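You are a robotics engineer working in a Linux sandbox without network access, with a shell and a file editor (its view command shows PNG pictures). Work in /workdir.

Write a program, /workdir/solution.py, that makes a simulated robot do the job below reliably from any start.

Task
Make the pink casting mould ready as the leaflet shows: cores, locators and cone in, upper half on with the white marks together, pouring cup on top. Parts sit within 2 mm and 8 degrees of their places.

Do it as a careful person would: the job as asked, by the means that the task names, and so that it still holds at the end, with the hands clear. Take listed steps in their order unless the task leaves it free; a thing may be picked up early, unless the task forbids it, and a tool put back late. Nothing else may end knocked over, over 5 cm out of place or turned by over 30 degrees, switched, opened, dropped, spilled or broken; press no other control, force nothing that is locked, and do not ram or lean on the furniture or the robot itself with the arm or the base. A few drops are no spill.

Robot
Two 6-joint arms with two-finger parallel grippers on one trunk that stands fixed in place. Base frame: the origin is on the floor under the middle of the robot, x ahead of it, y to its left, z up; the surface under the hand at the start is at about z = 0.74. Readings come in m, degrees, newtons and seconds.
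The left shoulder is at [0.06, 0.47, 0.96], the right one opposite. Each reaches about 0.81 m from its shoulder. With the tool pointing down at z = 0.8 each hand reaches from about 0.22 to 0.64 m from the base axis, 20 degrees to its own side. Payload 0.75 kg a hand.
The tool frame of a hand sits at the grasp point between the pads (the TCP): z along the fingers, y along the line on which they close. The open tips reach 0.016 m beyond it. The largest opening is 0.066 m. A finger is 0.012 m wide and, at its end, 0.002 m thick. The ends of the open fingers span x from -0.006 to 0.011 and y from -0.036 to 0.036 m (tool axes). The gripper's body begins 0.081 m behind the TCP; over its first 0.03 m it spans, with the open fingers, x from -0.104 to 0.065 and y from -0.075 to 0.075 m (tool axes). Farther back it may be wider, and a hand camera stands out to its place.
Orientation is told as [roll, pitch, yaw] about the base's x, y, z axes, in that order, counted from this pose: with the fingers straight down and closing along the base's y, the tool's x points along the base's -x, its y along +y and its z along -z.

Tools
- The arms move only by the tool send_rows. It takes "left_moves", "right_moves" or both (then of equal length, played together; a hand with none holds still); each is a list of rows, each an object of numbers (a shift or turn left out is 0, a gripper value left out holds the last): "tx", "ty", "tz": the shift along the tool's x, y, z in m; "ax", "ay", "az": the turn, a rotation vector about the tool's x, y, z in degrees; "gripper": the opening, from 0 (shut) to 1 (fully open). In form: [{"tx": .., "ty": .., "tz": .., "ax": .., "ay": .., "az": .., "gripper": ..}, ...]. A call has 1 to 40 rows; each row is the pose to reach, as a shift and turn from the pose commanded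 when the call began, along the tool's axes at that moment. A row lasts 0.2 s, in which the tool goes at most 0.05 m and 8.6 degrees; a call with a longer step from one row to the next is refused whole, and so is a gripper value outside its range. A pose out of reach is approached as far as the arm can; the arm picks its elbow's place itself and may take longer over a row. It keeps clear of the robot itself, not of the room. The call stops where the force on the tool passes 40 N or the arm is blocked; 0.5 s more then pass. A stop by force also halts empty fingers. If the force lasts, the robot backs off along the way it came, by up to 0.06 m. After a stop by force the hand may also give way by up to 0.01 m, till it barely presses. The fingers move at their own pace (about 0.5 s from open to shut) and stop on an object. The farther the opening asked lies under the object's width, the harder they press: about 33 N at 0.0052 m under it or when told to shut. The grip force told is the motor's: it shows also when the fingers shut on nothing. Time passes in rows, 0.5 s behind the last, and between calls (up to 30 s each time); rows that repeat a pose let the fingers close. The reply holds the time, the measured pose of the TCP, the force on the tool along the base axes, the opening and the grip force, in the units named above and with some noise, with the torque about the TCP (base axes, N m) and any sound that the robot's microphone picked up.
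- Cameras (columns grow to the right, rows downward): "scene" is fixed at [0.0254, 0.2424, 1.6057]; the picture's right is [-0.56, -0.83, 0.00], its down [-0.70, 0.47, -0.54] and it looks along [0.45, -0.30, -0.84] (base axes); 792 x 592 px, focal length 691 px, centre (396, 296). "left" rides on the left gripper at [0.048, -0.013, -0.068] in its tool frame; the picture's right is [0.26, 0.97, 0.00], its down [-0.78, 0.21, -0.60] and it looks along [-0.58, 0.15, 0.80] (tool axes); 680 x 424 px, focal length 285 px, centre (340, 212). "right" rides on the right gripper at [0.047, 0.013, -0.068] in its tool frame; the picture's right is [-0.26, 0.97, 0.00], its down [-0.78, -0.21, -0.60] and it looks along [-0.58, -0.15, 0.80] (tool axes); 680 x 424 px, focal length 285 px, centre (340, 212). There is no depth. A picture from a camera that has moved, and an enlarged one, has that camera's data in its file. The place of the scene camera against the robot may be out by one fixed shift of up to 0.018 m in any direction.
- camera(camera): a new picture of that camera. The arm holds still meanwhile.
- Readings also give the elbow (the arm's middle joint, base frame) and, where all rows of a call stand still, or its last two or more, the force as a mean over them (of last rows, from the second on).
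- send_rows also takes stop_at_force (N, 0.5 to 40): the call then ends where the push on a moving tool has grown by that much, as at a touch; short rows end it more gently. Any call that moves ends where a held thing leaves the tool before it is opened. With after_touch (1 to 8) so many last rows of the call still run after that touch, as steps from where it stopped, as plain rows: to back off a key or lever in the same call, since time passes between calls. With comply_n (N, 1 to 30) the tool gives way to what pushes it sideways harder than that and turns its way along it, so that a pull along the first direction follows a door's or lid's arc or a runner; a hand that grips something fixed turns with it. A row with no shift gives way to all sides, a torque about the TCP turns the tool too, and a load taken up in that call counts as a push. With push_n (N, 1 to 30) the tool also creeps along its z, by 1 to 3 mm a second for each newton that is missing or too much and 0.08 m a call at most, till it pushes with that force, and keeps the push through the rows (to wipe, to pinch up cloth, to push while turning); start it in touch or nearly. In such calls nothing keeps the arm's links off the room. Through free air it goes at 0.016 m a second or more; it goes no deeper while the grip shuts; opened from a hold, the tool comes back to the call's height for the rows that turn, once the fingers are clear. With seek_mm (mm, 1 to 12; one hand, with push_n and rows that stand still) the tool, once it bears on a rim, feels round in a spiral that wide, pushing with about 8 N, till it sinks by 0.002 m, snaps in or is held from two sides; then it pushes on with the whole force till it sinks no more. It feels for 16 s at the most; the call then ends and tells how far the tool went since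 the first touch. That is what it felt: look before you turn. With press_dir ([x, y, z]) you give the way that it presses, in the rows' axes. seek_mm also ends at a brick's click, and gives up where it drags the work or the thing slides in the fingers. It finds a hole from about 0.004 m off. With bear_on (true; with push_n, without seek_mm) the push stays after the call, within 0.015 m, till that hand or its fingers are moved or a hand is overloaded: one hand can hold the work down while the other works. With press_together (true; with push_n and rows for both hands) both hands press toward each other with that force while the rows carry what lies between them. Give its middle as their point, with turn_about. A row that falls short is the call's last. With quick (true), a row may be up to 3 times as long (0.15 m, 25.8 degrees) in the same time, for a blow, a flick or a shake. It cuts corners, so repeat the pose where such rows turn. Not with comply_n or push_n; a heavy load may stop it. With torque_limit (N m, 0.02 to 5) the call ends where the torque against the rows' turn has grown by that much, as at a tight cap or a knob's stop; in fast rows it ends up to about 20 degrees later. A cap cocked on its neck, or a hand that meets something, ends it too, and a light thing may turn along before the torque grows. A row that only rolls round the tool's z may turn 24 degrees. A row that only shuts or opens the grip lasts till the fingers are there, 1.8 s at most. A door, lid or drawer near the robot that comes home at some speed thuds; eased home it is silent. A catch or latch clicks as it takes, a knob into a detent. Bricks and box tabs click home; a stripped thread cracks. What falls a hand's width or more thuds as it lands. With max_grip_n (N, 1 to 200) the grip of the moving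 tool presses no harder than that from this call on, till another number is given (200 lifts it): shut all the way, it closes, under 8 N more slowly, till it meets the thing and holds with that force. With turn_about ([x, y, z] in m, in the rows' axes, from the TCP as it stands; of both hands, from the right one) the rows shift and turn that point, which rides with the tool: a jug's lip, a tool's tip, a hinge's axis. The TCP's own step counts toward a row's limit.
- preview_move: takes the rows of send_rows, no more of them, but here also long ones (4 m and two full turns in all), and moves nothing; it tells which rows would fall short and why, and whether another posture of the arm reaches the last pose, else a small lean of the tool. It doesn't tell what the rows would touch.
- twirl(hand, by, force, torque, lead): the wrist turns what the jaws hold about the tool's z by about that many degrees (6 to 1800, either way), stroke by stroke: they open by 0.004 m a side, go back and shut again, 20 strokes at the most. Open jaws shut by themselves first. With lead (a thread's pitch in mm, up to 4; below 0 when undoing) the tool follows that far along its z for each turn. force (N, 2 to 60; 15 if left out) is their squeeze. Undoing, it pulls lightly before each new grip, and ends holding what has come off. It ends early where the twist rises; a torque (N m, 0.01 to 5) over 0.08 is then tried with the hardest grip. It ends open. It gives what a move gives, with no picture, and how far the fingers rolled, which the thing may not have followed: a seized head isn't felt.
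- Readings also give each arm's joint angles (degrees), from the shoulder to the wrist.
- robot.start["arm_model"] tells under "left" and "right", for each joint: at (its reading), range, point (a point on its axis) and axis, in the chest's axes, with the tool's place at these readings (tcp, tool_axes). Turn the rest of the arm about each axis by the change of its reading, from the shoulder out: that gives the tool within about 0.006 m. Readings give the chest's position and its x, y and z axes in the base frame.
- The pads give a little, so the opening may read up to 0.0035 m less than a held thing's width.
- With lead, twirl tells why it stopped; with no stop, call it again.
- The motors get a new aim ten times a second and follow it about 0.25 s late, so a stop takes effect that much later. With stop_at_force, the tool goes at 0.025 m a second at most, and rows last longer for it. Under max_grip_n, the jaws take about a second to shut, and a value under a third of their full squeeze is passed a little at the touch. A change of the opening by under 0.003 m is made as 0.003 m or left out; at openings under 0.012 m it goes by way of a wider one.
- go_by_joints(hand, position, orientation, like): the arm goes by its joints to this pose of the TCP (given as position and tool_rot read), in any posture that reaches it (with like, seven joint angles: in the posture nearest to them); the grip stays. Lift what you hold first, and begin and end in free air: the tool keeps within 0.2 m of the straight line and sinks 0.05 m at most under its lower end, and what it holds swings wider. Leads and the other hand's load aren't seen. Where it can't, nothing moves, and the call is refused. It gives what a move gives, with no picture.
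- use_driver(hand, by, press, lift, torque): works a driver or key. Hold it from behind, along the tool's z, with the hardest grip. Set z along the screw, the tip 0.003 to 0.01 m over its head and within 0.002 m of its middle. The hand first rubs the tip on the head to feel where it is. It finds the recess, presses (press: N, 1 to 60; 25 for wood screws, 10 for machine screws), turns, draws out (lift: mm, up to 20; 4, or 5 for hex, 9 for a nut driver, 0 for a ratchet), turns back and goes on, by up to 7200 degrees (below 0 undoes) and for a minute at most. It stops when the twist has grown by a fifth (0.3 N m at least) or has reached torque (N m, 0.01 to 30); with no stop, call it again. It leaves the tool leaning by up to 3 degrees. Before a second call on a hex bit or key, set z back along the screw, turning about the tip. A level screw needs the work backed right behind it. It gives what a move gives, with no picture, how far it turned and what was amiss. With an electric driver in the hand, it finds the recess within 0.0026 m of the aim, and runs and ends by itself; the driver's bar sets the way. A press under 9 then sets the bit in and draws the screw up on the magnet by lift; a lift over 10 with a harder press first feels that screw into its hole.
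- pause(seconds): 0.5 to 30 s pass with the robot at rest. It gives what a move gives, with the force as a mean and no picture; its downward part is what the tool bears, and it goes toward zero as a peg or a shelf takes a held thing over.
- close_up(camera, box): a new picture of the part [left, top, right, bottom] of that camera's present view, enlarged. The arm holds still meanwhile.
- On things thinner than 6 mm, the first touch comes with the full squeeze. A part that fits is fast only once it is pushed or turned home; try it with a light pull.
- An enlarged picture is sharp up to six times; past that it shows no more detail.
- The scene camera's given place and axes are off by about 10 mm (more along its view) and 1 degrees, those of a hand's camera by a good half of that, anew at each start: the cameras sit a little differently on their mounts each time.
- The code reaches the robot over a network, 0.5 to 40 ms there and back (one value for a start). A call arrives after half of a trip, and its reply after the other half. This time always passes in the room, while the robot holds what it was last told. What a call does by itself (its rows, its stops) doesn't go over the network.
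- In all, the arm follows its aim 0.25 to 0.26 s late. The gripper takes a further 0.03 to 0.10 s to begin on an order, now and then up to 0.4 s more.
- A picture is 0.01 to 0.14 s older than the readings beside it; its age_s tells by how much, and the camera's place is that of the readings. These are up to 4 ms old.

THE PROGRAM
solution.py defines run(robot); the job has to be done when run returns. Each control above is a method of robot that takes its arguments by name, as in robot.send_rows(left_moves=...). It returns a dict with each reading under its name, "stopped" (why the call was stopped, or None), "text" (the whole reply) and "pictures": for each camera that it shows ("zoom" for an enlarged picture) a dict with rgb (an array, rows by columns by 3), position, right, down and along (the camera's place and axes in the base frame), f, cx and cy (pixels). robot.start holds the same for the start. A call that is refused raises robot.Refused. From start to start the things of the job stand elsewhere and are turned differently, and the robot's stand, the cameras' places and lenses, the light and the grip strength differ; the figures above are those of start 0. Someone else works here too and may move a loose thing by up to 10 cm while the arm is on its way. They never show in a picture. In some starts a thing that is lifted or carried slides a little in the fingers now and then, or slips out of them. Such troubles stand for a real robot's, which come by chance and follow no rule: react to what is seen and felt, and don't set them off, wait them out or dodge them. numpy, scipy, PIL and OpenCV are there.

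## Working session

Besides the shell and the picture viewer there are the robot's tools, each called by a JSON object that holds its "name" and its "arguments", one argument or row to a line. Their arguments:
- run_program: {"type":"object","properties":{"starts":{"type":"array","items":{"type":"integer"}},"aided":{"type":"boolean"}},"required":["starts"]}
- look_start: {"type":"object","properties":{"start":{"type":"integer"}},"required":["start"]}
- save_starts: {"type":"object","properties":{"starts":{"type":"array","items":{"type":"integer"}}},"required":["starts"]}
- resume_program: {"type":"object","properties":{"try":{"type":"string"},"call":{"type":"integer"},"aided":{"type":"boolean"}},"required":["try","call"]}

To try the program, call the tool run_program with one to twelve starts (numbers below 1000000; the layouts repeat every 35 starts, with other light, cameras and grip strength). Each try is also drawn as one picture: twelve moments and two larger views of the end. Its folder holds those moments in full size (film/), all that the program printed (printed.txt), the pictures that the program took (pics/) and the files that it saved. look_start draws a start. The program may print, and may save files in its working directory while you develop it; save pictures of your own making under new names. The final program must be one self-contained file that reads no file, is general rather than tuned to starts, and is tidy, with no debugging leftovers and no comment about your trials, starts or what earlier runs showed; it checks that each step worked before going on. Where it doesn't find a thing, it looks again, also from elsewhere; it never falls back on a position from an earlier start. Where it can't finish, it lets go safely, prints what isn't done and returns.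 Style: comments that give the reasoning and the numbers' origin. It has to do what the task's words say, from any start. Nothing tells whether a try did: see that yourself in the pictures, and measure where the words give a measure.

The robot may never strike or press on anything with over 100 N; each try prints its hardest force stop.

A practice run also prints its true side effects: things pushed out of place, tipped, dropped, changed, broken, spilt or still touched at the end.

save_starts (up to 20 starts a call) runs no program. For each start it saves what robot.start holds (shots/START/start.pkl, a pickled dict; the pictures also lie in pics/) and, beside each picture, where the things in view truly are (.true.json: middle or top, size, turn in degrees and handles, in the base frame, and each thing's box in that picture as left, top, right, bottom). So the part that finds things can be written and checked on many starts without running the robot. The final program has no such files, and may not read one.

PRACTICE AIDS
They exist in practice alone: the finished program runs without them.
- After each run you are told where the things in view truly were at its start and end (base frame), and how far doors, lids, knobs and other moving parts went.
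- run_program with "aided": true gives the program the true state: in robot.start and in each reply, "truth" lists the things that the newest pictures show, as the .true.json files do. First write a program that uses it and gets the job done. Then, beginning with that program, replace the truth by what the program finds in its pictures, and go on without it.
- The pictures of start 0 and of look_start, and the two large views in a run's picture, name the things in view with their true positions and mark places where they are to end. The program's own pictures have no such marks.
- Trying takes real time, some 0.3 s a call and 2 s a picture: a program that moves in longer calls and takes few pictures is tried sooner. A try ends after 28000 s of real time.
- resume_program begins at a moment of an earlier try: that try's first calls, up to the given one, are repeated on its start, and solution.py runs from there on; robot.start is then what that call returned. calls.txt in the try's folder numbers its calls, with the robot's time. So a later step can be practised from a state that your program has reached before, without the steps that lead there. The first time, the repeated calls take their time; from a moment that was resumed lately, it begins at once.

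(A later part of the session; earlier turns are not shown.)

```bash
cd /workdir && cat src/b_shapes.py src/c_wparts.py
```

```text
# ---------------------------------------------------------------------------
# Shapes, as measured in enlarged pictures. A part's frame lies in the middle of
# its foot, with z towards its top.
# ---------------------------------------------------------------------------

TABLE_TOP, BOARD_TOP, MOULD_TOP = 740.0, 752.0, 772.0
MOULD_RADIUS, MOULD_THICKNESS = 89.8, 20.0


class Solid:
    """A stack of rings, with points along its edges to compare with a picture."""

    def __init__(self, rings, spacing=1.2):
        rings = np.asarray(rings, float)
        self.corners = rings.reshape(-1, 3)
        beside = np.roll(rings, -1, 1)
        walls = unit(np.cross(beside[1:] - rings[:-1], rings[1:] - beside[:-1]))
        lid = np.tile([0, 0, 1.0], (1, rings.shape[1], 1))
        faces = np.concatenate([-lid, walls, lid])
        # Each edge, by its two ends and the normals of the two faces that meet in it.
        around = np.stack([rings, beside, faces[:-1], faces[1:]], -2).reshape(-1, 4, 3)
        along = np.stack([rings[:-1], rings[1:], walls, np.roll(walls, 1, 1)], -2).reshape(-1, 4, 3)
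        edges = np.concatenate([around, along])
        span = edges[:, 1] - edges[:, 0]
        counts = np.maximum(np.round(length(span) / spacing), 1).astype(int)
        share = np.concatenate([(np.arange(count) + 0.5) / count for count in counts])
        which = np.repeat(np.arange(len(edges)), counts)
        self.points = edges[which, 0] + share[:, None] * span[which]
        self.spans = span[which] / counts[which, None]
        self.faces = edges[which, 2:]
        self.sharp = angle_between(self.faces[:, 0], self.faces[:, 1]) > 43

    def outline(self, eye):
        """The edge points that show from there: the silhouette and the sharp creases."""
        facing = (self.faces * (eye - self.points)[:, None]).sum(-1) > 0
        shown = (facing[:, 0] != facing[:, 1]) | (facing[:, 0] & self.sharp)
        return self.points[shown], self.spans[shown]


class Assembly:
    """Several solids that are fitted as one."""

    def __init__(self, solids):
        self.solids = solids
        self.corners = np.concatenate([solid.corners for solid in solids])

    def outline(self, eye):
        return map(np.concatenate, zip(*(solid.outline(eye) for solid in self.solids)))


class Above:
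    """What shows of a solid that is sunk in a hole up to this height."""

    def __init__(self, solid, height):
        self.solid, self.height, self.corners = solid, height, solid.corners

    def outline(self, eye):
        points, spans = self.solid.outline(eye)
        return points[points[:, Z] > self.height], spans[points[:, Z] > self.height]


class Turned(Solid):
    """A body of revolution from its (radius, height) pairs, perhaps with a bore in its top."""

    def __init__(self, profile, bore=None):
        self.radii, self.heights = np.array(profile, float).T
        top, widest = self.heights[-1], self.radii.max()
        self.hollow = bore is not None
        if self.hollow:
            profile = [*profile, (bore, top + 0.01), (bore, top - 1.5)]
        circle = level(np.linspace(0, 360, 32 if widest < 20 else 96, endpoint=False))
        super().__init__([circle * radius + [0, 0, height] for radius, height in profile],
                         1.2 if widest < 20 else 3)

    def outline(self, eye):
        points, spans = super().outline(eye)
        if not self.hollow:
            return points, spans
        # The two hollow parts are not convex, so they hide some of their own edges.
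        sights = points[:, None] + unit(eye - points)[:, None] * np.geomspace(0.6, 60, 16)[:, None]
        out, up = length(sights[..., :2]), sights[..., Z]
        inside = ((out < np.interp(up, self.heights, self.radii) - 0.4)
                  & (up > 0.1) & (up < self.heights[-1] - 0.1)).any(1)
        return points[~inside], spans[~inside]


def finger(side, gap, back):
    """The last `back` mm of one finger. The hand's frame lies between the two tips."""
    tip = np.array([[-5, 0, 0], [5, 0, 0], [5, 1.5, 0], [-5, 1.5, 0.0]])
    at_25 = np.array([[-13, 2.2, -25], [10.5, 2.2, -25], [10.5, 11.7, -25], [-13, 12, -25.0]])
    rings = np.array([tip + (at_25 - tip) * back / 25, tip]) + [0, gap / 2, 0]
    return (rings * [1, side, 1])[:, ::side]


# Each hole by its distance from the lower half's middle and its bearing from the white mark.
ROUND_HOLES = [(56.0, bearing) for bearing in (0, 90, 180, 270)]
DROP_HOLES = [(52.0, bearing) for bearing in (45, 135, 225, 315)]
LOCATOR_HOLES = [(77.0, bearing) for bearing in (20, 160, 250)]
# A drop core has a faceted round back and a blunt tip, which points at the middle when seated.
DROP_SECTION = np.vstack([6.53 * level(np.arange(-120, 121, 40.0)),
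                          [[-11.5, 0.8, 0], [-11.5, -0.8, 0]]])


class Kind:
    """A kind of part: its shape, where it goes, and how it can rest and be held.

    seats: its places in the lower half's frame. grip_height: where the fingers take it, high
    enough to leave them over the hole. rests: the (lean, spin) pairs in which it lies still.
    keyed: its heading matters. two_ended: both ends are alike. mass: in kg, where it matters.
    """

    def __init__(self, name, solid, holes, depth, grip_height, rests=(), keyed=False,
                 two_ended=False, mass=0.0):
        self.name, self.solid, self.depth, self.mass = name, solid, depth, mass
        self.seats = [about(Z, float(bearing)) @ shift(out, 0, -depth) for out, bearing in holes]
        self.rests, self.keyed, self.two_ended = [(0, 0), *rests], keyed, two_ended
        self.grip_height = grip_height
        self.height = solid.corners[:, Z].max()
        self.radius = length(solid.corners[:, :2]).max()
        self.middle = np.array([0, 0, self.height / 2])
        self.blocks = [solid.corners]

    def flipped(self, frame):
        return frame @ shift(z=self.height) @ about(X, 180.0)

    def rest_of(self, frame, within=6):
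        """The lean of the resting pose that the frame is near to, or None."""
        tips = [tip for tip, _ in self.rests] + [180] * self.two_ended
        nearest = min(tips, key=lambda tip: abs(tip - lean(frame)))
        return nearest if abs(nearest - lean(frame)) < within else None

    def resting(self, point, yaw, tip, spin=0.0):
        """The frame of such a part, tipped over and spun, that rests on this point."""
        turned = about(Z, yaw) @ about(Y, tip) @ about(Z, spin) @ shift_to(-self.middle)
        lowest = carry(turned, self.solid.corners)[..., Z].min(-1)
        return shift_to(point) @ shift(z=-lowest) @ turned


DOME = [(6.95 * np.cos(angle), 13 + 6.95 * np.sin(angle))
        for angle in np.radians([0, 18, 36, 54, 72, 86])]
CONE = Kind("cone", Turned([(12, 0), (13, 1), (13, 13.9), (2, 24)]),
            holes=[(0, 0)], depth=6, grip_height=12.5, rests=[(90, 0), (137, 0)])
DROP = Kind("drop core", Solid([DROP_SECTION * size + [0, 0, height]
                                for size, height in ((0.8, 0), (1, 2.1), (1, 19.9), (0.8, 22))]),
            holes=DROP_HOLES, depth=10, grip_height=17, keyed=True, two_ended=True,
            rests=[(90, spin) for spin in (20, -20, 60, -60, 100, -100, 120.6, -120.6)])
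ROUND = Kind("round core", Turned([(5.6, 0), (7, 2.3), (7, 19.7), (5.6, 22)]),
             holes=ROUND_HOLES, depth=10, grip_height=17, rests=[(90, 0)], two_ended=True)
LOCATOR = Kind("locator", Turned([(6, 0), (6.95, 1), *DOME]),
               holes=LOCATOR_HOLES, depth=6, grip_height=12.3, rests=[(90, 0)])
UPPER = Kind("upper half",
             Turned([(MOULD_RADIUS, 0), (MOULD_RADIUS, 20), (21.7, 20.01), (21.7, 42)], bore=13.3),
             holes=[(0, 0)], depth=0, grip_height=31, keyed=True, mass=0.6)
CUP = Kind("pouring cup", Turned([(10.8, 0), (11.8, 1), (11.8, 14), (16, 14.01), (16, 16), (26, 36),
                                  (26, 46)], bore=24),
           holes=[(0, 0)], depth=-28, grip_height=41, rests=[(67, 0), (180, 0)])
DISC = Turned([(MOULD_RADIUS, 0), (MOULD_RADIUS, MOULD_THICKNESS)])
UPPER.blocks = [DISC.corners, UPPER.solid.corners[UPPER.solid.corners[:, Z] > MOULD_THICKNESS]]
INSERTS = [CONE, DROP, ROUND, LOCATOR]
LEAFLET_ORDER = [*INSERTS, UPPER, CUP]


# ---------------------------------------------------------------------------
# Recognising a part from close by
# ---------------------------------------------------------------------------

UNSEEN, WOOD, PINK, BRASS, DARK, GREY, WHITE, OTHER = range(8)
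# Log brightness, log red over green and log green over blue of the bench's wood.
USUAL_WOOD = np.array([4.75, 0.18, 0.35])


def colours(view):
    """The colour class of each pixel, taken relative to the wood, which cancels a colour cast."""
    rgb = blurred(view.rgb.astype(np.float32), 0.8)
    red, green, blue = np.moveaxis(np.log(rgb + 6), -1, 0)
    tones = np.dstack([green, red - green, green - blue])
    woody = (abs(tones - USUAL_WOOD) < [0.8, 0.1, 0.15]).all(-1) & (view.free > 0)
    wood = np.median(tones[woody], 0) if woody.mean() > 0.03 else USUAL_WOOD
    light, redder, yellower = np.moveaxis(tones - wood, -1, 0)
    neutral = (abs(redder + 0.13) < 0.13) & (abs(yellower + 0.3) < 0.18)
    classes = {UNSEEN: view.free == 0, PINK: pinkness(rgb) > 0,
               BRASS: (yellower > 0.25) & (redder > -0.12), DARK: light < -1.2 + 0.5 * neutral,
               GREY: neutral & (light < 0), WHITE: neutral,
               WOOD: (abs(redder) < 0.11) & (abs(yellower) < 0.25)}
    return np.select(list(classes.values()), list(classes), OTHER).astype(np.uint8)


def shrunk(mask, pixels):
    return cv2.distanceTransform(mask.astype(np.uint8), cv2.DIST_L2, 5) > pixels


def grown(mask, pixels):
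    return ~shrunk(~mask, pixels)


def opened(mask, pixels):
    """The mask without what is thinner than twice that."""
    return grown(shrunk(mask, pixels), pixels)


class Patch:
    """The patch of brass, steel or black nearest to a point; its area is 0 if there is none."""

    def __init__(self, view, point):
        labels, scale, self.view, self.area = colours(view), view.scale(point), view, 0.0
        pixel, nearest = view.pixels(point), 22 * scale
        near = view.cover(point[None], 44 * scale) > 0
        for family in ([BRASS], [DARK, GREY, WHITE]):
            mask = opened(np.isin(labels, family) & near, 1.2 * scale).astype(np.uint8)
            count, numbers, stats, middles = cv2.connectedComponentsWithStats(mask)
            for number in range(1, count):
                area = stats[number, cv2.CC_STAT_AREA] / scale**2
                distance = length(middles[number] - pixel) - 0.25 * np.sqrt(area) * scale
                if area > 35 and distance < nearest:
                    nearest, self.area, self.mask = distance, area, numbers == number
                    self.sight = view, view.rays(middles[number])
        if self.area:
            self.shares = np.bincount(labels[self.mask], minlength=8) / self.mask.sum()

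    def kinds(self):
        """What it may be. The limits are wide, as polished sides take on the wood's colour."""
        dark = self.shares[DARK]
        if self.shares[BRASS]:
            return [DROP]
        fitting = {LOCATOR: self.area < 450 and dark > 0.15, ROUND: self.area < 450 and dark < 0.5,
                   CONE: 150 < self.area < 900 and dark < 0.5, CUP: self.area > 600}
        return [kind for kind in fitting if fitting[kind]]

    def share_inside(self, kind, frame):
        corners = carry(frame, kind.solid.corners)
        return self.view.cover(corners, self.view.scale(origin(frame)))[self.mask].mean()


def meeting_point(sights, point):
    """Where these (view, ray) pairs meet; along a single ray it stays near the point."""
    across = [np.eye(3) - np.outer(ray, ray) for _, ray in sights]
    pull = sum(part @ (view.eye - point) for part, (view, _) in zip(across, sights))
    return point + np.linalg.solve(sum(across) + 0.01 * np.eye(3), pull)


def guesses(kind, point):
    """Frames for each way in which such a part may stand, lean or lie, its top at the point."""
    for tip, spin in [*kind.rests, (35, 0)]:
        yaws = np.arange(0, 180 if kind.two_ended and tip == 90 else 360, 22.5)
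        for yaw in yaws if tip % 180 or kind.keyed else [0.0]:
            frame = kind.resting(np.zeros(3), yaw, tip, spin)
            corners = carry(frame, kind.solid.corners)
            top = corners[corners[:, Z] > (0 if kind is DROP else 0.55) * corners[:, Z].max() - 1]
            yield shift_to(point - (top.min(0) + top.max(0)) / 2) @ frame


def recognise(patches, point):
    """The kind, frame and score of the part that explains these patches best."""
    views = [patch.view for patch in patches]
    point = meeting_point([patch.sight for patch in patches], point)

    def fit(kind, frame, *search):
        frame, score = fit_solid(kind.solid, frame, views, *search)
        score *= np.mean([patch.share_inside(kind, frame) for patch in patches])
        # Leaning on something is rarer than resting, which decides between like outlines.
        return kind, frame, score * (1 if kind.rest_of(frame) is not None else 0.9)

    best = (None, None, 0.0)
    for kind in {kind for patch in patches for kind in patch.kinds()}:
        wide = 5 if kind is CUP else 2.5
        fits = [fit(kind, frame, np.diag([wide, wide, wide, 6, 6, 6]), 2)
                for frame in guesses(kind, point)]
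        for _, frame, _ in sorted(fits, key=lambda found: -found[2])[:6]:
            found = fit(kind, frame, np.diag([1, 1, 1, 5, 5, 5.0]), 6, 0.6)
            best = max(best, found, key=lambda found: found[2])
    return best


def spread_of(sideways, height, tilt, turn=0.0):
    """A freedom for fit_solid along and about the base's axes."""
    sizes = np.array([sideways, sideways, height, tilt, tilt, turn], float)
    return np.diag(sizes)[sizes > 0]


def turned_to_mark(views, frame):
    """The upper half's frame turned so that its x points at the white mark; None if not seen."""
    flat = flat_grid(90, 0.5)
    band = (length(flat) > 72) & (length(flat) < MOULD_RADIUS - 1.5)
    for view in views:
        image, shown = from_above(view, frame @ shift(z=MOULD_THICKNESS), 90, 0.5)
        green = image[..., 1].astype(float)
        if not (band & shown).any():
            continue
        bright = green > 1.3 * np.median(green[band & shown])
        white = band & shown & bright & (pinkness(image) < -0.1)
        # The mark is a triangle of 100 mm2, that is 400 of these cells.
        if 200 < white.sum() < 700:
            middle = np.median(flat[white], 0)
            near = band & (length(flat - middle) < 12)
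            if shown[near].all() and white[near].sum() > 200:
                return frame @ about(Z, heading(flat[white & near].mean(0)))
    return None


def neck_pixel(view):
    """The steel ring on the upper half's neck, which shows as a hole of 1500 mm2 in the pink."""
    pink = (pinkness(blurred(view.rgb, 1)) > 0).astype(np.uint8)
    outlines, family = cv2.findContours(pink, cv2.RETR_CCOMP, cv2.CHAIN_APPROX_NONE)
    for number, outline in enumerate(outlines):
        if family[0, number, 3] >= 0 and len(outline) > 20:
            flat = view.on_plane(outline[:, 0], MOULD_TOP + 30)[:, :2].astype(np.float32)
            area, radius = cv2.contourArea(flat), cv2.minEnclosingCircle(flat)[1]
            if 950 < area < 2300 and area > 0.65 * np.pi * radius**2:
                return outline[:, 0].mean(0)
    return None


def upper_half_under(views, neck):
    """The frame and score of the upper half whose neck ends at this point; it may lie aslant."""
    turns = [np.eye(4)] + [about(Z, yaw) @ about(Y, tilt) @ about(Z, -yaw)
                           for yaw, tilt in zip(*grid(np.arange(0, 360, 45.0), [7.0, 14.0]))]
    fits = [fit_solid(UPPER.solid, shift_to(neck) @ turn @ shift(z=-UPPER.height), views,
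                      spread_of(2, 2, 2), 3) for turn in turns]
    frame, _ = max(fits, key=lambda fit: fit[1])
    return fit_solid(UPPER.solid, frame, views, spread_of(1, 1.5, 1), 5, 0.6)
```

```bash
cd /workdir && cat src/g_scene.py
```

```text
# ---------------------------------------------------------------------------
# Looking: what is known of the bench, and how it is kept up to date
# ---------------------------------------------------------------------------

# Each hand looks over its own half of the bench; one picture covers 400 mm from 300 mm up.
SURVEY_POINTS = [np.array([x, y, BOARD_TOP]) for row, y in enumerate((300, 110, -80, -300))
                 for x in (280, 430, 580)[::1 if row % 2 else -1]]
# An outline on the wood's grain alone scores about 0.15, a polished part 0.45 or more.
LEAST_SCORE = 0.28
# How far over its seat a part that misses its hole comes to rest.
ENTRIES = {CONE: 6, DROP: 10, ROUND: 9, LOCATOR: 6, UPPER: 13, CUP: 14}


class GivenUp(Exception):
    """The job can't be finished."""


class Part:
    def __init__(self, kind, frame):
        self.kind, self.frame = kind, frame

    def carried_by(self, frame):
        return Part(self.kind, frame @ self.frame)

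    @property
    def middle(self):
        return carry(self.frame, self.kind.middle[None])[0]

    @property
    def corners(self):
        return carry(self.frame, self.kind.solid.corners)

    @property
    def blocks(self):
        return [carry(self.frame, block) for block in self.kind.blocks]

    def misfit(self, frame):
        """How far its foot, its top or its pointed side lies from where that frame has them."""
        kind = self.kind
        points = np.array([[0, 0, 0], [0, 0, kind.height], [-kind.radius * kind.keyed, 0, 0]])
        return length(carry(variants(kind, self.frame), points) - carry(frame, points)).max(1).min()

    @property
    def skin(self):
        """Its corners, and points between them and its axis."""
        corners = self.kind.solid.corners
        return carry(self.frame, np.vstack([corners * [size, size, 1] for size in (1, 0.7, 0.35)]))

    def righted(self):
        """The part turned about its middle into the nearest resting pose."""
        frame, middle = self.frame, shift_to(self.kind.middle)
        turn = (self.kind.rest_of(frame, 180) - lean(frame)) * level(heading(frame[:3, Z]) + 90)
        return Part(self.kind, nudged(frame @ middle, np.r_[0, 0, 0, turn]) @ inverse(middle))

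    def settled(self):
        """The part put exactly into the resting pose, and on the surface, that it is near to."""
        part = self.righted()
        drops = np.array([TABLE_TOP, BOARD_TOP, MOULD_TOP]) - part.corners[:, Z].min()
        drop = drops[abs(drops).argmin()]
        near = abs(drop) < 4 and self.kind.rest_of(self.frame) is not None
        return part.carried_by(shift(z=drop)) if near else self


def is_seated(part, views):
    """Whether these views, given in the lower half's frame, show the part in its seat."""
    kind, seat = part.kind, part.frame
    top = part.corners[kind.solid.corners[:, Z] > kind.height - 2]
    tones = [pinkness(blurred(view.rgb, 0.7))[view.cover(top) & view.free > 0] for view in views]
    filled = min([(tone < 0).mean() for tone in tones if len(tone)], default=0) > 0.8
    solid = Above(kind.solid, ENTRIES[kind] + 1)
    _, home = fit_solid(solid, seat, views, spread_of(0.25, 0.3, 1, kind.keyed), 4, 0.6, 0.01)
    _, free = fit_solid(solid, shift(z=3) @ seat, views, spread_of(1, 3, 4, 3 * kind.keyed), 6, 0.6)
    # The freer fit always scores a little better, so it counts only if it does so clearly.
    return filled and home > max(free - 0.15, 0.65 if kind is LOCATOR else 0.25)


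class Scene:
    def __init__(self, robot):
        self.calibration, self.bench = Calibration(), Bench()
        self.arms = [Arm(robot, side, self.calibration) for side in ("right", "left")]
        self.unparked = list(self.arms)
        self.calibrated = self.mould_found = self.mapped = False
        # Loose parts are given in the base's frame, seated ones in the lower half's.
        self.loose, self.seated = [], []
        self.chance = np.random.default_rng(0)

    @property
    def mould(self):
        return self.calibration.mould()

    @property
    def closed(self):
        return not self.empty_seats(UPPER)

    @property
    def covered(self):
        """Whether the upper half lies on the lower one without being in its seat."""
        return any(length((part.middle - origin(self.mould))[:2]) < 2 * MOULD_RADIUS - 10
                   for part in self.lying_about(UPPER))

    def parts(self):
        return self.loose + [part.carried_by(self.mould) for part in self.seated]

    def is_empty(self, seat):
        return all(length(origin(seat) - origin(part.frame)) > 1 for part in self.seated)

    def empty_seats(self, kind):
        return [seat for seat in kind.seats if self.is_empty(seat)]

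    def lying_about(self, kind):
        return [part for part in self.loose if part.kind is kind]

    def missing(self, kind):
        return max(len(self.empty_seats(kind)) - len(self.lying_about(kind)), 0)

    def ground(self, without=None):
        ground = HeightMap(self.bench.fixed)
        if self.mould_found:
            ground.add(carry(self.mould @ shift(z=-MOULD_THICKNESS), DISC.corners))
        for part in self.parts():
            if part is not without:
                for block in part.blocks:
                    ground.add(block, 2)
        return ground

    def high_ground(self):
        """The ground for an empty hand that looks about: an unknown part may stand anywhere."""
        return HeightMap(np.maximum(self.ground().heights, 790))

    def park(self, arm):
        beside = hand_frame([380, 0.95 * SHOULDERS[arm.side][Y], 1000], 0.0, 0.0)
        travel(arm, beside, self.high_ground(), WIDEST_GAP)
        self.unparked.remove(arm)

    def use(self, arm):
        """Only one arm is over the bench at a time."""
        for other in list(self.unparked):
            if other is not arm:
                self.park(other)
        self.unparked = [arm]

    def arm_for(self, point):
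        return min(self.arms, key=lambda arm: length(point - SHOULDERS[arm.side])
                   - 50 * (arm in self.unparked))

    def look_at(self, arm, point, distance, slant, others=(), postures=()):
        """Bring the camera to see the point, some degrees from plumb and unlike these other
        views and postures. False if the arm can't."""
        self.use(arm)
        ground = self.high_ground()
        hands, sights, costs = viewpoints(arm, point, distance, ground)
        costs += ((angle_between(sights, DOWN) - slant) / 27)**2
        for view in others:
            costs += ((60 - angle_between(sights, point - view.eye)).clip(0) / 20)**2
        for angles in postures:
            costs += 3 * np.exp(-(length(arm.angles_for(hands) - angles) / 70)**2)
        # A little chance keeps a repeated look from being the very same.
        costs += self.chance.uniform(0, 0.3, len(costs))
        if np.isfinite(costs).any():
            travel(arm, hands[costs.argmin()], ground, WIDEST_GAP)
        return np.isfinite(costs).any()

    @staticmethod
    def masked(view, parts):
        view = copy.copy(view)
        for part in parts:
            for block in part.blocks:
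                view.hide(block, 1.5 * view.scale(part.middle))
        return view

    def sight_mould(self, arm, view):
        """The lower half's frame as this view shows it, or None. Corrects the calibration."""
        if self.closed:
            return self.sight_closed_mould(view)
        found, before = None, arm.hand
        if self.mould_found:
            bare = self.masked(view, [part.carried_by(self.mould) for part in self.seated])
            found = track_engraving(bare, match_engraving(bare, self.mould, 20, (-3, 0, 3)))
        if not (found and self.calibration.learn(arm.side, arm.angles, *found)):
            found = find_lower_half(view)
            if not found:
                return None
            # If the lower half has moved, the board with all that is on it may have done so too.
            self.mapped &= length(origin(found[0]) - origin(self.mould)) < 10
            self.calibration.release_mould(found[0])
            self.calibration.learn(arm.side, arm.angles, *found)
            self.mould_found = True
        view.place = arm.hand @ inverse(before) @ view.place
        return arm.hand @ inverse(before) @ found[0]

    def sight_closed_mould(self, view):
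        """Once it is on, the upper half stands for the lower one."""
        guesses, neck = [self.mould], neck_pixel(view)
        if neck is not None:
            middle = view.on_plane(neck, MOULD_TOP + UPPER.height)
            guesses.append(shift(*(middle - origin(self.mould))[:2]) @ self.mould)
        fits = [fit_solid(DISC, guess, [view], spread_of(2, 1, 0), 6, 0.6) for guess in guesses]
        frame, score = max(fits, key=lambda fit: fit[1])
        if score < 0.45:
            return None
        self.calibration.release_mould(frame)
        return frame

    def find_mould(self):
        """Look for the lower half where it was last, or else from the bench's middle outwards."""
        first = origin(self.mould) if self.mould_found else np.array([440, -40, MOULD_TOP])
        for point in [first, *sorted(SURVEY_POINTS, key=lambda point: length(point - first))]:
            arm = self.arm_for(point)
            if self.look_at(arm, point, 300, 0):
                if self.sight_mould(arm, arm.picture()) is not None:
                    return
        raise GivenUp("the lower half can't be found")

    def find_mount(self, arm):
        """The black fingertips may stand before something dark; then try over the bare board."""
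        found = [arm.find_mount()]
        for point in SURVEY_POINTS[4:8]:
            if found[-1][0] < 0.8 and self.look_at(arm, point, 220, 20):
                found.append(arm.find_mount())
        arm.mount = max(found, key=lambda fit: fit[0])[1]

    def calibrate(self, arm):
        """Five sights of the lower half from unlike postures bring the model to about 0.5 mm."""
        postures = []
        for distance in (280, 200, 260, 200, 170, 300, 240, 200, 260):
            if len(postures) < 5 and self.look_at(arm, origin(self.mould), distance, 15,
                                                  postures=postures):
                if self.sight_mould(arm, arm.picture()) is not None:
                    postures.append(arm.angles)
        if len(postures) < 3:
            self.find_mould()

    def prepare(self):
        for arm in self.arms:
            arm.restate_aim()
        for arm in self.arms:
            self.find_mount(arm)
        self.find_mould()
        for arm in self.arms:
            self.calibrate(arm)
        self.calibrated = True

    def map_bench(self):
        self.bench, self.loose = Bench(), []
        self.survey(SURVEY_POINTS)
        self.mapped = True

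    def survey(self, points, least=0.25):
        """Map the bench around these points, and examine what may be a missing part."""
        views = []
        for point in points:
            arm = self.arm_for(point)
            if self.look_at(arm, point, 300, 0):
                views.append(arm.picture())
                if not self.closed and length(point - origin(self.mould)) < 150:
                    self.sight_mould(arm, views[-1])
        self.bench.take_in([self.masked(view, self.parts()) for view in views], self.mould)
        if self.missing(UPPER) and self.bench.upper_half_at is not None:
            self.examine_upper_half(self.bench.upper_half_at)
        while True:
            count = sum(self.missing(kind) for kind in LEAFLET_ORDER if kind is not UPPER)
            points = self.bench.likely_parts(least)[:count]
            if not points:
                return
            hand = origin(self.unparked[0].hand)
            self.examine(min(points, key=lambda point: length(point - hand)))

    def search(self, kind, last_seen=None):
        """Look for a missing part: where it was last seen, then all over, each time less choosy."""
        if last_seen is not None and self.missing(kind):
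            ring = last_seen * [1, 1, 0] + [0, 0, BOARD_TOP] + 70 * level(np.arange(0, 360, 90.0))
            self.survey(ring.clip([280, -330, 0], [580, 330, BOARD_TOP]))
        for least in (0.25, 0.18, 0.12):
            if self.missing(kind):
                offsets = self.chance.uniform(-40, 40, np.shape(SURVEY_POINTS)) * [1, 1, 0]
                self.survey(SURVEY_POINTS + offsets, least)

    def examine(self, point):
        """See from two sides what lies at the point, and note it if it is a part."""
        self.bench.dismiss(point, 17)
        arm, patches = self.arm_for(point), []
        for _ in range(3):
            views = [patch.view for patch in patches]
            if len(views) < 2 and self.look_at(arm, point, 170, 32, views):
                patch = Patch(self.masked(arm.picture(point, 100), self.parts()), point)
                if not patch.area and not patches:
                    return
                if patch.area:
                    patches.append(patch)
                    point = meeting_point([seen.sight for seen in patches], point)
        kind, frame, score = recognise(patches, point) if len(patches) == 2 else (None, None, 0)
        # The shadow in the cup's ring passes for a black locator, though for a poor one.
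        shadow = kind is LOCATOR and self.bench.in_ring(point)
        if score > (2 if shadow else 1) * LEAST_SCORE:
            part = Part(kind, frame).settled()
            self.bench.dismiss(part.middle, 2 * kind.radius)
            self.note(part)

    def forget_near(self, point):
        self.loose = [part for part in self.loose if length(part.middle - point) > 10]

    def note(self, part):
        self.forget_near(part.middle)
        for seat in self.empty_seats(part.kind):
            if part.misfit(self.mould @ seat) < 2:
                return self.seated.append(Part(part.kind, seat))
        self.loose.append(part)

    def examine_upper_half(self, point):
        """Find the upper half near the point. It lies flat on the lower one only in its seat."""
        arm, sights, neck = self.arm_for(point), [], np.r_[point[:2], MOULD_TOP + 30]
        for _ in range(5):
            if not self.look_at(arm, neck - [0, 0, 20], 260, 30, [view for view, _ in sights]):
                continue
            view = arm.picture(neck - [0, 0, 20], 250)
            pixel = neck_pixel(view)
            if pixel is None:
                continue
            sights.append((view, view.rays(pixel)))
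            neck, views = meeting_point(sights, neck), [view for view, _ in sights]
            frame, score = upper_half_under(views, neck) if len(views) > 1 else (None, 0)
            frame = turned_to_mark(views, frame) if score > LEAST_SCORE else None
            if frame is not None:
                self.bench.dismiss(neck, MOULD_RADIUS)
                shifted, turned = step_between(self.mould, frame).reshape(2, 3)
                if abs(shifted[Z]) < 1.8 and lean(frame) < 1 and length(turned) < 10:
                    self.calibration.release_mould(frame)
                    return self.seated.append(Part(UPPER, np.eye(4)))
                return self.loose.append(Part(UPPER, frame).settled())

    def inspect(self):
        """See from two sides or more which open seats are filled; False if some don't show."""
        kinds = [CUP] if self.closed else INSERTS
        parts = [Part(kind, seat) for kind in kinds for seat in kind.seats]
        middles, showings = np.array([part.middle for part in parts]), np.zeros(len(parts))
        point = carry(self.mould, middles).mean(0)
        arm, views, taken = self.arm_for(point), [], []
        for _ in range(4):
            if showings.min() < 2 and self.look_at(arm, point, 250, 35, taken):
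                taken.append(arm.picture(point, 200))
                mould = self.sight_mould(arm, taken[-1])
                if mould is not None:
                    views.append(taken[-1].from_within(mould))
                    showings += views[-1].shows(middles)
        if not showings.all():
            self.find_mould()
            return False
        filled = [part for part in parts if is_seated(part, views)]
        doubtful = [part for part in parts if part not in filled and not self.is_empty(part.frame)]
        hidden = [part for part in self.seated if self.closed and part.kind is not CUP]
        self.seated = hidden + filled
        for part in filled:
            self.forget_near(part.carried_by(self.mould).middle)
        for part in doubtful:
            self.examine(part.carried_by(self.mould).middle)
        return True

    def confirm(self, arm, part):
        """The part as a last look from just above shows it, or None if it has gone."""
        kind, resting = part.kind, part.kind.rest_of(part.frame) is not None
        view = arm.picture() if kind is UPPER else arm.picture(part.middle, 2 * kind.height + 20)
        freedom = spread_of(2, 0.5 if resting else 1.2, 0 if resting else 2,
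                            0 if kind is UPPER or lean(part.frame) < 1 and not kind.keyed else 5)
        frame, score = fit_solid(kind.solid, part.frame, [view], freedom, 6, 0.6)
        if kind is not UPPER:
            patch = Patch(view, part.middle)
            score *= patch.area > 0 and patch.share_inside(kind, frame)**0.5
        return Part(kind, frame) if score > LEAST_SCORE else None

    def lose(self, part):
        """The part is not known to be where it was thought to be."""
        self.loose = [other for other in self.loose if other is not part]
        if part.kind is UPPER:
            self.examine_upper_half(part.middle)
        else:
            if length((part.middle - origin(self.mould))[:2]) < MOULD_RADIUS:
                self.inspect()
            if all(length(other.middle - part.middle) > 6 for other in self.parts()):
                self.examine(part.middle)
        self.search(part.kind, part.middle)
```

```bash
cd /workdir && cat src/c_vision.py; cat show.py; ./py show.py 021_start50 141-200
```

```text
# ---------------------------------------------------------------------------
# Pictures
# ---------------------------------------------------------------------------

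def blurred(image, sigma):
    return cv2.GaussianBlur(image, (0, 0), sigma)


def sample(image, pixels, outside=0):
    pixels = np.asarray(pixels, np.float32)
    table = pixels.reshape(len(pixels), -1, 2)
    values = cv2.remap(image, table, None, cv2.INTER_LINEAR, borderValue=[outside] * 4)
    return values.reshape(pixels.shape[:-1] + image.shape[2:])


def correlation(a, b):
    return ((a - a.mean()) * (b - b.mean())).mean() / (a.std() * b.std() + 1e-9) if len(a) else 0.0


class View:
    """A picture and where it was taken from; the camera's axes are right, down and along."""

    def __init__(self, picture, place):
        self.rgb = picture["rgb"]
        self.focal = picture["f"]
        self.middle = np.array([picture["cx"], picture["cy"]]) - 0.5
        self.place = place
        self.free = np.ones(self.rgb.shape[:2], np.uint8)
        self.edge_maps = {}

    @property
    def eye(self):
        return origin(self.place)

    def pixels(self, points):
        seen = (points - self.eye) @ self.place[:3, :3]
        return seen[..., :2] / np.maximum(seen[..., 2:], 1) * self.focal + self.middle

    def rays(self, pixels):
        slopes = (np.asarray(pixels) - self.middle) / self.focal
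        return unit(np.concatenate([slopes, 1 + 0 * slopes[..., :1]], -1) @ self.place[:3, :3].T)

    def on_plane(self, pixels, height):
        rays = self.rays(pixels)
        return self.eye + rays * (height - self.eye[Z]) / np.minimum(rays[..., Z:], -1e-3)

    def scale(self, point):
        """Pixels to the millimetre at that point."""
        return self.focal / np.maximum((point - self.eye) @ self.place[:3, Z], 1)

    def cover(self, corners, margin=0):
        """Mask of the pixels that the hull of these points covers."""
        mask = np.zeros_like(self.free)
        hull = cv2.convexHull(np.clip(self.pixels(corners), -2e4, 2e4).round().astype(np.int32))
        cv2.fillConvexPoly(mask, hull, 1)
        if margin >= 1:
            cv2.polylines(mask, [hull], True, 1, 2 * int(margin))
        return mask

    def hide(self, corners, margin):
        self.free = self.free & 1 - self.cover(corners, margin)

    def from_within(self, frame):
        """The same view with its place given in that frame."""
        view = copy.copy(self)
        view.place = inverse(frame) @ self.place
        return view

    def shows(self, points):
        return sample(self.free, self.pixels(points)) > 0

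    def normals(self, points, spans):
        """Normals and lengths of small pieces of edge in the picture."""
        along = self.pixels(points + spans / 2) - self.pixels(points - spans / 2)
        return unit(np.stack([along[:, 1], -along[:, 0]], -1)), length(along)

    def slopes(self, points, normals, pivot):
        """How far each point goes along its normal for a nudge about the pivot, in pixels."""
        seen = (points - self.eye) @ self.place[:3, :3]
        inward = -(normals * seen[:, :2]).sum(1) / seen[:, 2]
        pull = (np.c_[normals, inward] * self.focal / seen[:, 2:]) @ self.place[:3, :3].T
        return np.c_[pull, np.radians(np.cross(points - pivot, pull))]

    def edges(self, width):
        """Edge direction as a double-angle vector, of about the same size for faint and strong
        edges, since polished steel mirrors the wood and hardly stands out from it."""
        if 0 not in self.edge_maps:
            shades = np.log(blurred(self.rgb.astype(np.float32), 1.1) + 20)
            down, right = np.gradient(shades, axis=(0, 1))
            xx, yy, xy = (right * right).sum(2), (down * down).sum(2), (right * down).sum(2)
            around = blurred(xx + yy, 2.5) + 0.012**2
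            self.edge_maps[0] = np.dstack([xx - yy, 2 * xy]) / around[..., None] / 2
        if width not in self.edge_maps:
            self.edge_maps[width] = blurred(self.edge_maps[0], width) * np.hypot(1, width / 1.2)
        return self.edge_maps[width]


# ---------------------------------------------------------------------------
# Fitting a solid to the edges in pictures
# ---------------------------------------------------------------------------

RANDOM_STEPS = np.random.default_rng(0).normal(size=(400, 6))


def edge_tables(solid, frame, views, pivot, reach):
    """For the outline's points: the edge strength along their normals, how a nudge moves
    them along that table, and their weights. `reach` is the search's width in mm."""
    tables, slopes, weights = [], [], []
    for view in views:
        points, spans = solid.outline(carry(inverse(frame), view.eye[None])[0])
        points, spans = carry(frame, points), spans @ frame[:3, :3].T
        shown = view.shows(points) if len(points) else []
        if np.sum(shown) < 5:
            continue
        points, spans = points[shown], spans[shown]
        normals, sizes = view.normals(points, spans)
        scale = view.scale(pivot)
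        pitch = max(reach * scale / 20, 0.3)
        line = view.pixels(points)[:, None] + np.arange(-20, 21)[:, None] * pitch * normals[:, None]
        width = 0 if pitch < 0.8 else 2 ** int(np.log2(pitch * 1.5))
        doubled = np.c_[normals[:, 0]**2 - normals[:, 1]**2, 2 * normals[:, 0] * normals[:, 1]]
        tables.append((sample(view.edges(width), line) * doubled[:, None]).sum(-1).clip(-0.2, 1))
        slopes.append(view.slopes(points, normals, pivot) / pitch)
        weights.append(sizes / scale)
    if not tables:
        return None
    return np.concatenate(tables), np.concatenate(slopes), np.concatenate(weights)


def fit_solid(solid, frame, views, freedom, rounds=5, shrink=0.5, caution=0.005):
    """Move the frame till the outline lies on edges; gives the frame and the share that does.

    Each row of `freedom` is a nudge, about the solid's middle, by which the frame may be off.
    Many nudges are tried at once, and the search then narrows around the best of them. Using up
    a row costs `caution` of the score, so the frame stays put in ways that the views don't show.
    """
    middle = shift_to(solid.corners.mean(0))
    pose, spread, score = frame @ middle, np.asarray(freedom, float), 0.0
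    size = length(solid.corners - origin(middle)).max()
    in_rows, gone = np.linalg.pinv(spread), np.zeros(6)
    for _ in range(rounds):
        reach = 2.5 * length(np.sqrt((spread**2).sum(0)) * np.repeat([0.7, size / 100], 3))
        found = edge_tables(solid, pose @ inverse(middle), views, origin(pose), reach)
        if found is None:
            return frame, 0.0
        tables, slopes, weights = found
        starts = np.arange(len(tables)) * 41
        best, width = np.zeros(6), spread
        for _ in range(3):
            steps = np.vstack([best, best + RANDOM_STEPS[:, :len(width)] @ width])
            places = (steps @ slopes.T + 20.5).clip(0, 40).astype(int) + starts
            scores = tables.ravel()[places] @ weights / weights.sum()
            order = np.argsort(caution * length((gone + steps) @ in_rows)**2 - scores)
            best, score = steps[order[0]], scores[order[0]]
            rivals = steps[order[:12]] - best
            _, sizes, axes = np.linalg.svd(np.vstack([rivals, width]) / 4, False)
            width = (sizes[:, None] * axes)[:len(spread)]
        pose, spread, gone = nudged(pose, best), spread * shrink, gone + best
    return pose @ inverse(middle), score


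# ---------------------------------------------------------------------------
# The lower half. Its frame lies in the middle of its top, with x towards the
# white mark. Its engraving gives the camera's place to about 0.1 mm.
# ---------------------------------------------------------------------------

WHITE_MARK = np.array([[77, -8, 0], [77, 8, 0], [89.5, 0, 0.0]])
RIM, RECESS, RAY = range(3)


def engraving():
    """Dark discs (middle, radius) and grooves (start, end, width, kind) in the top."""
    discs, grooves, middle = [(np.zeros(3), 20.0)], [], np.zeros(3)
    for holes, radius in ((ROUND_HOLES, 11.1), (DROP_HOLES, 9.6), (LOCATOR_HOLES, 7.3)):
        discs += [(out * level(bearing), radius) for out, bearing in holes]
    for out, bearing in ROUND_HOLES + DROP_HOLES:
        grooves.append((middle, out * level(bearing), 3.7, RECESS))
    for out, bearing in DROP_HOLES:
        for angle in np.linspace(-140, 140, 19):
            start, reach = out * level(bearing), 19.5 + 4 * np.cos(np.radians(angle))
            grooves.append((start, start + reach * level(bearing + angle), 2.0, RAY))
    return discs, grooves


def engraved_depth(points):
    """How far inside the engraving these points lie; below zero outside it."""
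    discs, grooves = engraving()
    depths = [radius - length(points - middle) for middle, radius in discs]
    for start, end, width, _ in grooves:
        share = ((points - start) @ (end - start) / length(end - start)**2).clip(0, 1)
        depths.append(width / 2 - length(points - start - share[..., None] * (end - start)))
    return np.max(depths, 0)


def engraving_edges():
    """Points on the edges, their normals towards the brighter side, and their kinds."""
    discs, grooves = engraving()
    circle = level(np.arange(0, 360, 3.0))
    edges = [(MOULD_RADIUS * way, -way, RIM) for way in circle]
    for middle, radius in discs:
        circle = level(np.linspace(0, 360, int(2.4 * radius), endpoint=False))
        edges += [(middle + radius * way, way, RECESS) for way in circle if radius != 9.6]
    for start, end, width, kind in grooves:
        way = unit(end - start)
        for out in (13, length(end - start) - 1.5) if kind == RAY else np.arange(23, 44, 4.5):
            for normal in level(heading(way) + np.array([-90, 90])):
                edges.append((start + out * way + width / 2 * normal, normal, kind))
    points, normals, kinds = map(np.array, zip(*edges))
    open_side = engraved_depth(points + 0.8 * normals) < -0.3
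    return points[open_side], normals[open_side], kinds[open_side]


def flat_grid(half, pitch):
    steps = np.arange(-half, half + pitch / 2, pitch)
    return np.stack([*np.meshgrid(steps, steps), np.zeros((len(steps),) * 2)], -1)


ENGRAVING_EDGES = engraving_edges()
DISC_PICTURE = (MOULD_RADIUS + 0.5 - length(flat_grid(100, 1))).clip(0, 1).astype(np.float32)
ENGRAVING_PICTURE = (engraved_depth(flat_grid(100, 1)) + 0.5).clip(0, 1).astype(np.float32)


def pinkness(rgb):
    """Above zero on the mould: more red over green than wood or brass has."""
    shades = np.log(rgb.astype(np.float32) + 6)
    red, yellow = shades[..., 0] - shades[..., 1], shades[..., 1] - shades[..., 2]
    return np.minimum(red - 0.3, red - yellow - 0.08)


def from_above(view, frame, half, pitch):
    """The frame's x-y plane as seen from above, and where the picture shows it."""
    pixels = view.pixels(carry(frame, flat_grid(half, pitch)))
    return sample(blurred(view.rgb, 0.7), pixels), sample(view.free, pixels) > 0


def match_engraving(view, frame, span, turns):
    """The best place and turn of the engraving near the frame, to a millimetre or two."""
    image, shown = from_above(view, frame, 100 + span, 1)
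    pink = (pinkness(image) > 0) & (image[..., 0] > 25) & shown
    red = image[..., 0].astype(np.float32) * pink
    bright = cv2.dilate(cv2.blur(red, (3, 3)), np.ones((31, 31), np.uint8))
    dark = ((bright - red) / (bright + 1) / 0.4).clip(0, 1) * pink
    other = ~pink & shown & (image[..., 0] > 90)
    outline = cv2.matchTemplate((1.0 * pink - other).astype(np.float32), DISC_PICTURE - 0.5,
                                cv2.TM_CCORR)
    pattern = blurred((dark - 0.25 * pink).astype(np.float32), 1.5)
    matches = []
    for turn in turns:
        template = cv2.warpAffine(ENGRAVING_PICTURE - 0.25 * DISC_PICTURE,
                                  cv2.getRotationMatrix2D((100, 100), -float(turn), 1), (201, 201))
        scores = cv2.matchTemplate(pattern, template, cv2.TM_CCORR) + outline / 6
        _, score, _, (column, row) = cv2.minMaxLoc(scores)
        matches.append((score, column - span, row - span, turn))
    _, x, y, turn = max(matches)
    return frame @ shift(x, y) @ about(Z, float(turn))


def track_engraving(view, frame, reaches=(5, 4, 3, 1.5, 0.8, 0.6)):
    """The lower half's frame and its covariance from the edges near a guess, or None."""
    image = blurred(view.rgb, 0.6).astype(np.float32)
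    shade, pink = image[..., 0] - 0.5 * image[..., 1], pinkness(image)
    along = np.linspace(-1, 1, 25)
    for reach in reaches:
        # The rays stand 3 mm apart, so they join in only once the guess is close.
        marks, outward, kinds = ENGRAVING_EDGES
        used = ((kinds != RAY) | (reach < 1)) & view.shows(carry(frame, marks))
        if used.sum() < 40:
            return None
        marks, outward, kinds = marks[used], outward[used] @ frame[:3, :3].T, kinds[used]
        points = carry(frame, marks)
        pixels = view.pixels(points)
        normals, _ = view.normals(points, np.cross(frame[:3, Z], outward))
        scales = ((view.pixels(points + 0.1 * outward) - pixels) * normals).sum(1) * 10
        normals, scales = normals * np.sign(scales)[:, None], abs(scales)
        half = np.maximum(scales * reach, 1.5)
        line = pixels[:, None] + (half[:, None] * along)[..., None] * normals[:, None]
        ahead = 0.75 * normals[:, None]
        high, low = sample(shade, line + ahead), sample(shade, line - ahead)
        on_pink = ((sample(pink, line + 2 * ahead) > 0) & (sample(view.free, line) > 0)
                   & ((sample(pink, line - 2 * ahead) > 0) | (kinds == RIM)[:, None]))
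        rise = high - low
        rows, peak = np.arange(len(rise)), (rise * on_pink * (1 - 0.3 * along**2)).argmax(1)
        peak = peak.clip(1, 23)
        before, top, after = (rise[rows, peak + step] for step in (-1, 0, 1))
        between = (0.5 * (before - after) / np.minimum(before - 2 * top + after, -1e-6)).clip(-1, 1)
        found = (on_pink[rows, peak] & (top >= np.maximum(before, after))
                 & (top > 0.04 * (high + low + 10)[rows, peak]) & ((kinds != RAY) | (scales > 0.9)))
        if found.sum() < 30:
            return None
        targets = (pixels + (half * (along[peak] + between / 12))[:, None] * normals)[found]
        for _ in range(4):
            points = carry(frame, marks[found])
            misses = ((view.pixels(points) - targets) * normals[found]).sum(1)
            slopes = view.slopes(points, normals[found], origin(frame))
            weighted = slopes.T / (1 + (misses / (0.2 * half[found]))**2)
            certainty = weighted @ slopes + np.diag([1e-3] * 3 + [1e-2] * 3)
            frame = nudged(frame, -np.linalg.solve(certainty, weighted @ misses))
    close = (abs(misses) < np.maximum(0.6, 0.25 * scales[found])).sum()
    if close < max(40, 0.25 * (used.sum() - ((kinds == RAY) & (scales <= 0.9)).sum())):
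        return None
    return frame, np.linalg.inv(certainty)


def mark_evidence(view, frame):
    """How well the white mark and the locator holes, which break the symmetry, fit the frame."""
    spots = [out * level(bearing) for out, bearing in LOCATOR_HOLES] + [WHITE_MARK.mean(0)]
    points = carry(frame, np.array(spots))
    beside = carry(frame, np.array([carry(about(Z, 11.0), spot[None])[0] for spot in spots]))
    green = blurred(view.rgb[..., 1], 1).astype(np.float32) + 6
    ratio = np.log(sample(green, view.pixels(points), 1) / sample(green, view.pixels(beside), 1))
    return ((ratio * [-1, -1, -1, 1] / 0.4).clip(-1, 1) - 0.5) @ (view.shows(points) * 1.0)


def pink_discs(view):
    """Middles of the two places in the picture that look most like a mould half."""
    table = shift(450, -50, MOULD_TOP)
    image, shown = from_above(view, table, 500, 4)
    pink = (pinkness(image) > 0) & (image[..., 0] > 25) & shown
    disc = cv2.resize(DISC_PICTURE, (51, 51), interpolation=cv2.INTER_AREA)
    votes = cv2.filter2D((pink - 0.7 * (shown & ~pink)).astype(np.float32), -1, disc / disc.sum())
    middles = []
    for _ in range(2):
        _, share, _, (column, row) = cv2.minMaxLoc(votes)
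        if share > 0.25:
            middles.append(origin(table) + [4 * column - 500, 4 * row - 500, 0])
        cv2.circle(votes, (column, row), 35, 0, -1)
    return middles


def find_lower_half(view):
    """The lower half's frame and covariance, wherever in the picture it is, or None."""
    for middle in pink_discs(view):
        found = track_engraving(view, match_engraving(view, shift_to(middle), 30, range(0, 90, 5)))
        if found:
            quarters = [found[0] @ about(Z, 90.0 * quarter) for quarter in range(4)]
            evidence = [mark_evidence(view, frame) for frame in quarters]
            if np.diff(sorted(evidence))[-1] > 0.6:
                return track_engraving(view, quarters[np.argmax(evidence)], (1.5, 0.8, 0.6))
    return None
"""show.py run n1 n2 ... : pictures with their fits"""
from dev import *
import sys
KIND={k.name:k for k in LEAFLET_ORDER}
def recs(run): return {r['name']:r for r in load(run)['rec']}
def pic(r,g=.8):
    v=view_of(r); im=bgr(v,g)
    for n,f in r['fits']: draw(im,v,KIND[n].solid,v.place@f)
    return im
if __name__=='__main__':
    R=recs(sys.argv[1]); N=[]
    for a in sys.argv[2:]:
        lo,hi=(a.split('-')*2)[:2]; N+=[n for n in R if int(lo)<=n<=int(hi)]
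    c=2 if len(N)<=4 else 3 if len(N)<=9 else 4
    montage([pic(R[n]) for n in N],'v/m.png',c,{2:1,3:.8,4:.62}[c],[str(n) for n in N])
```

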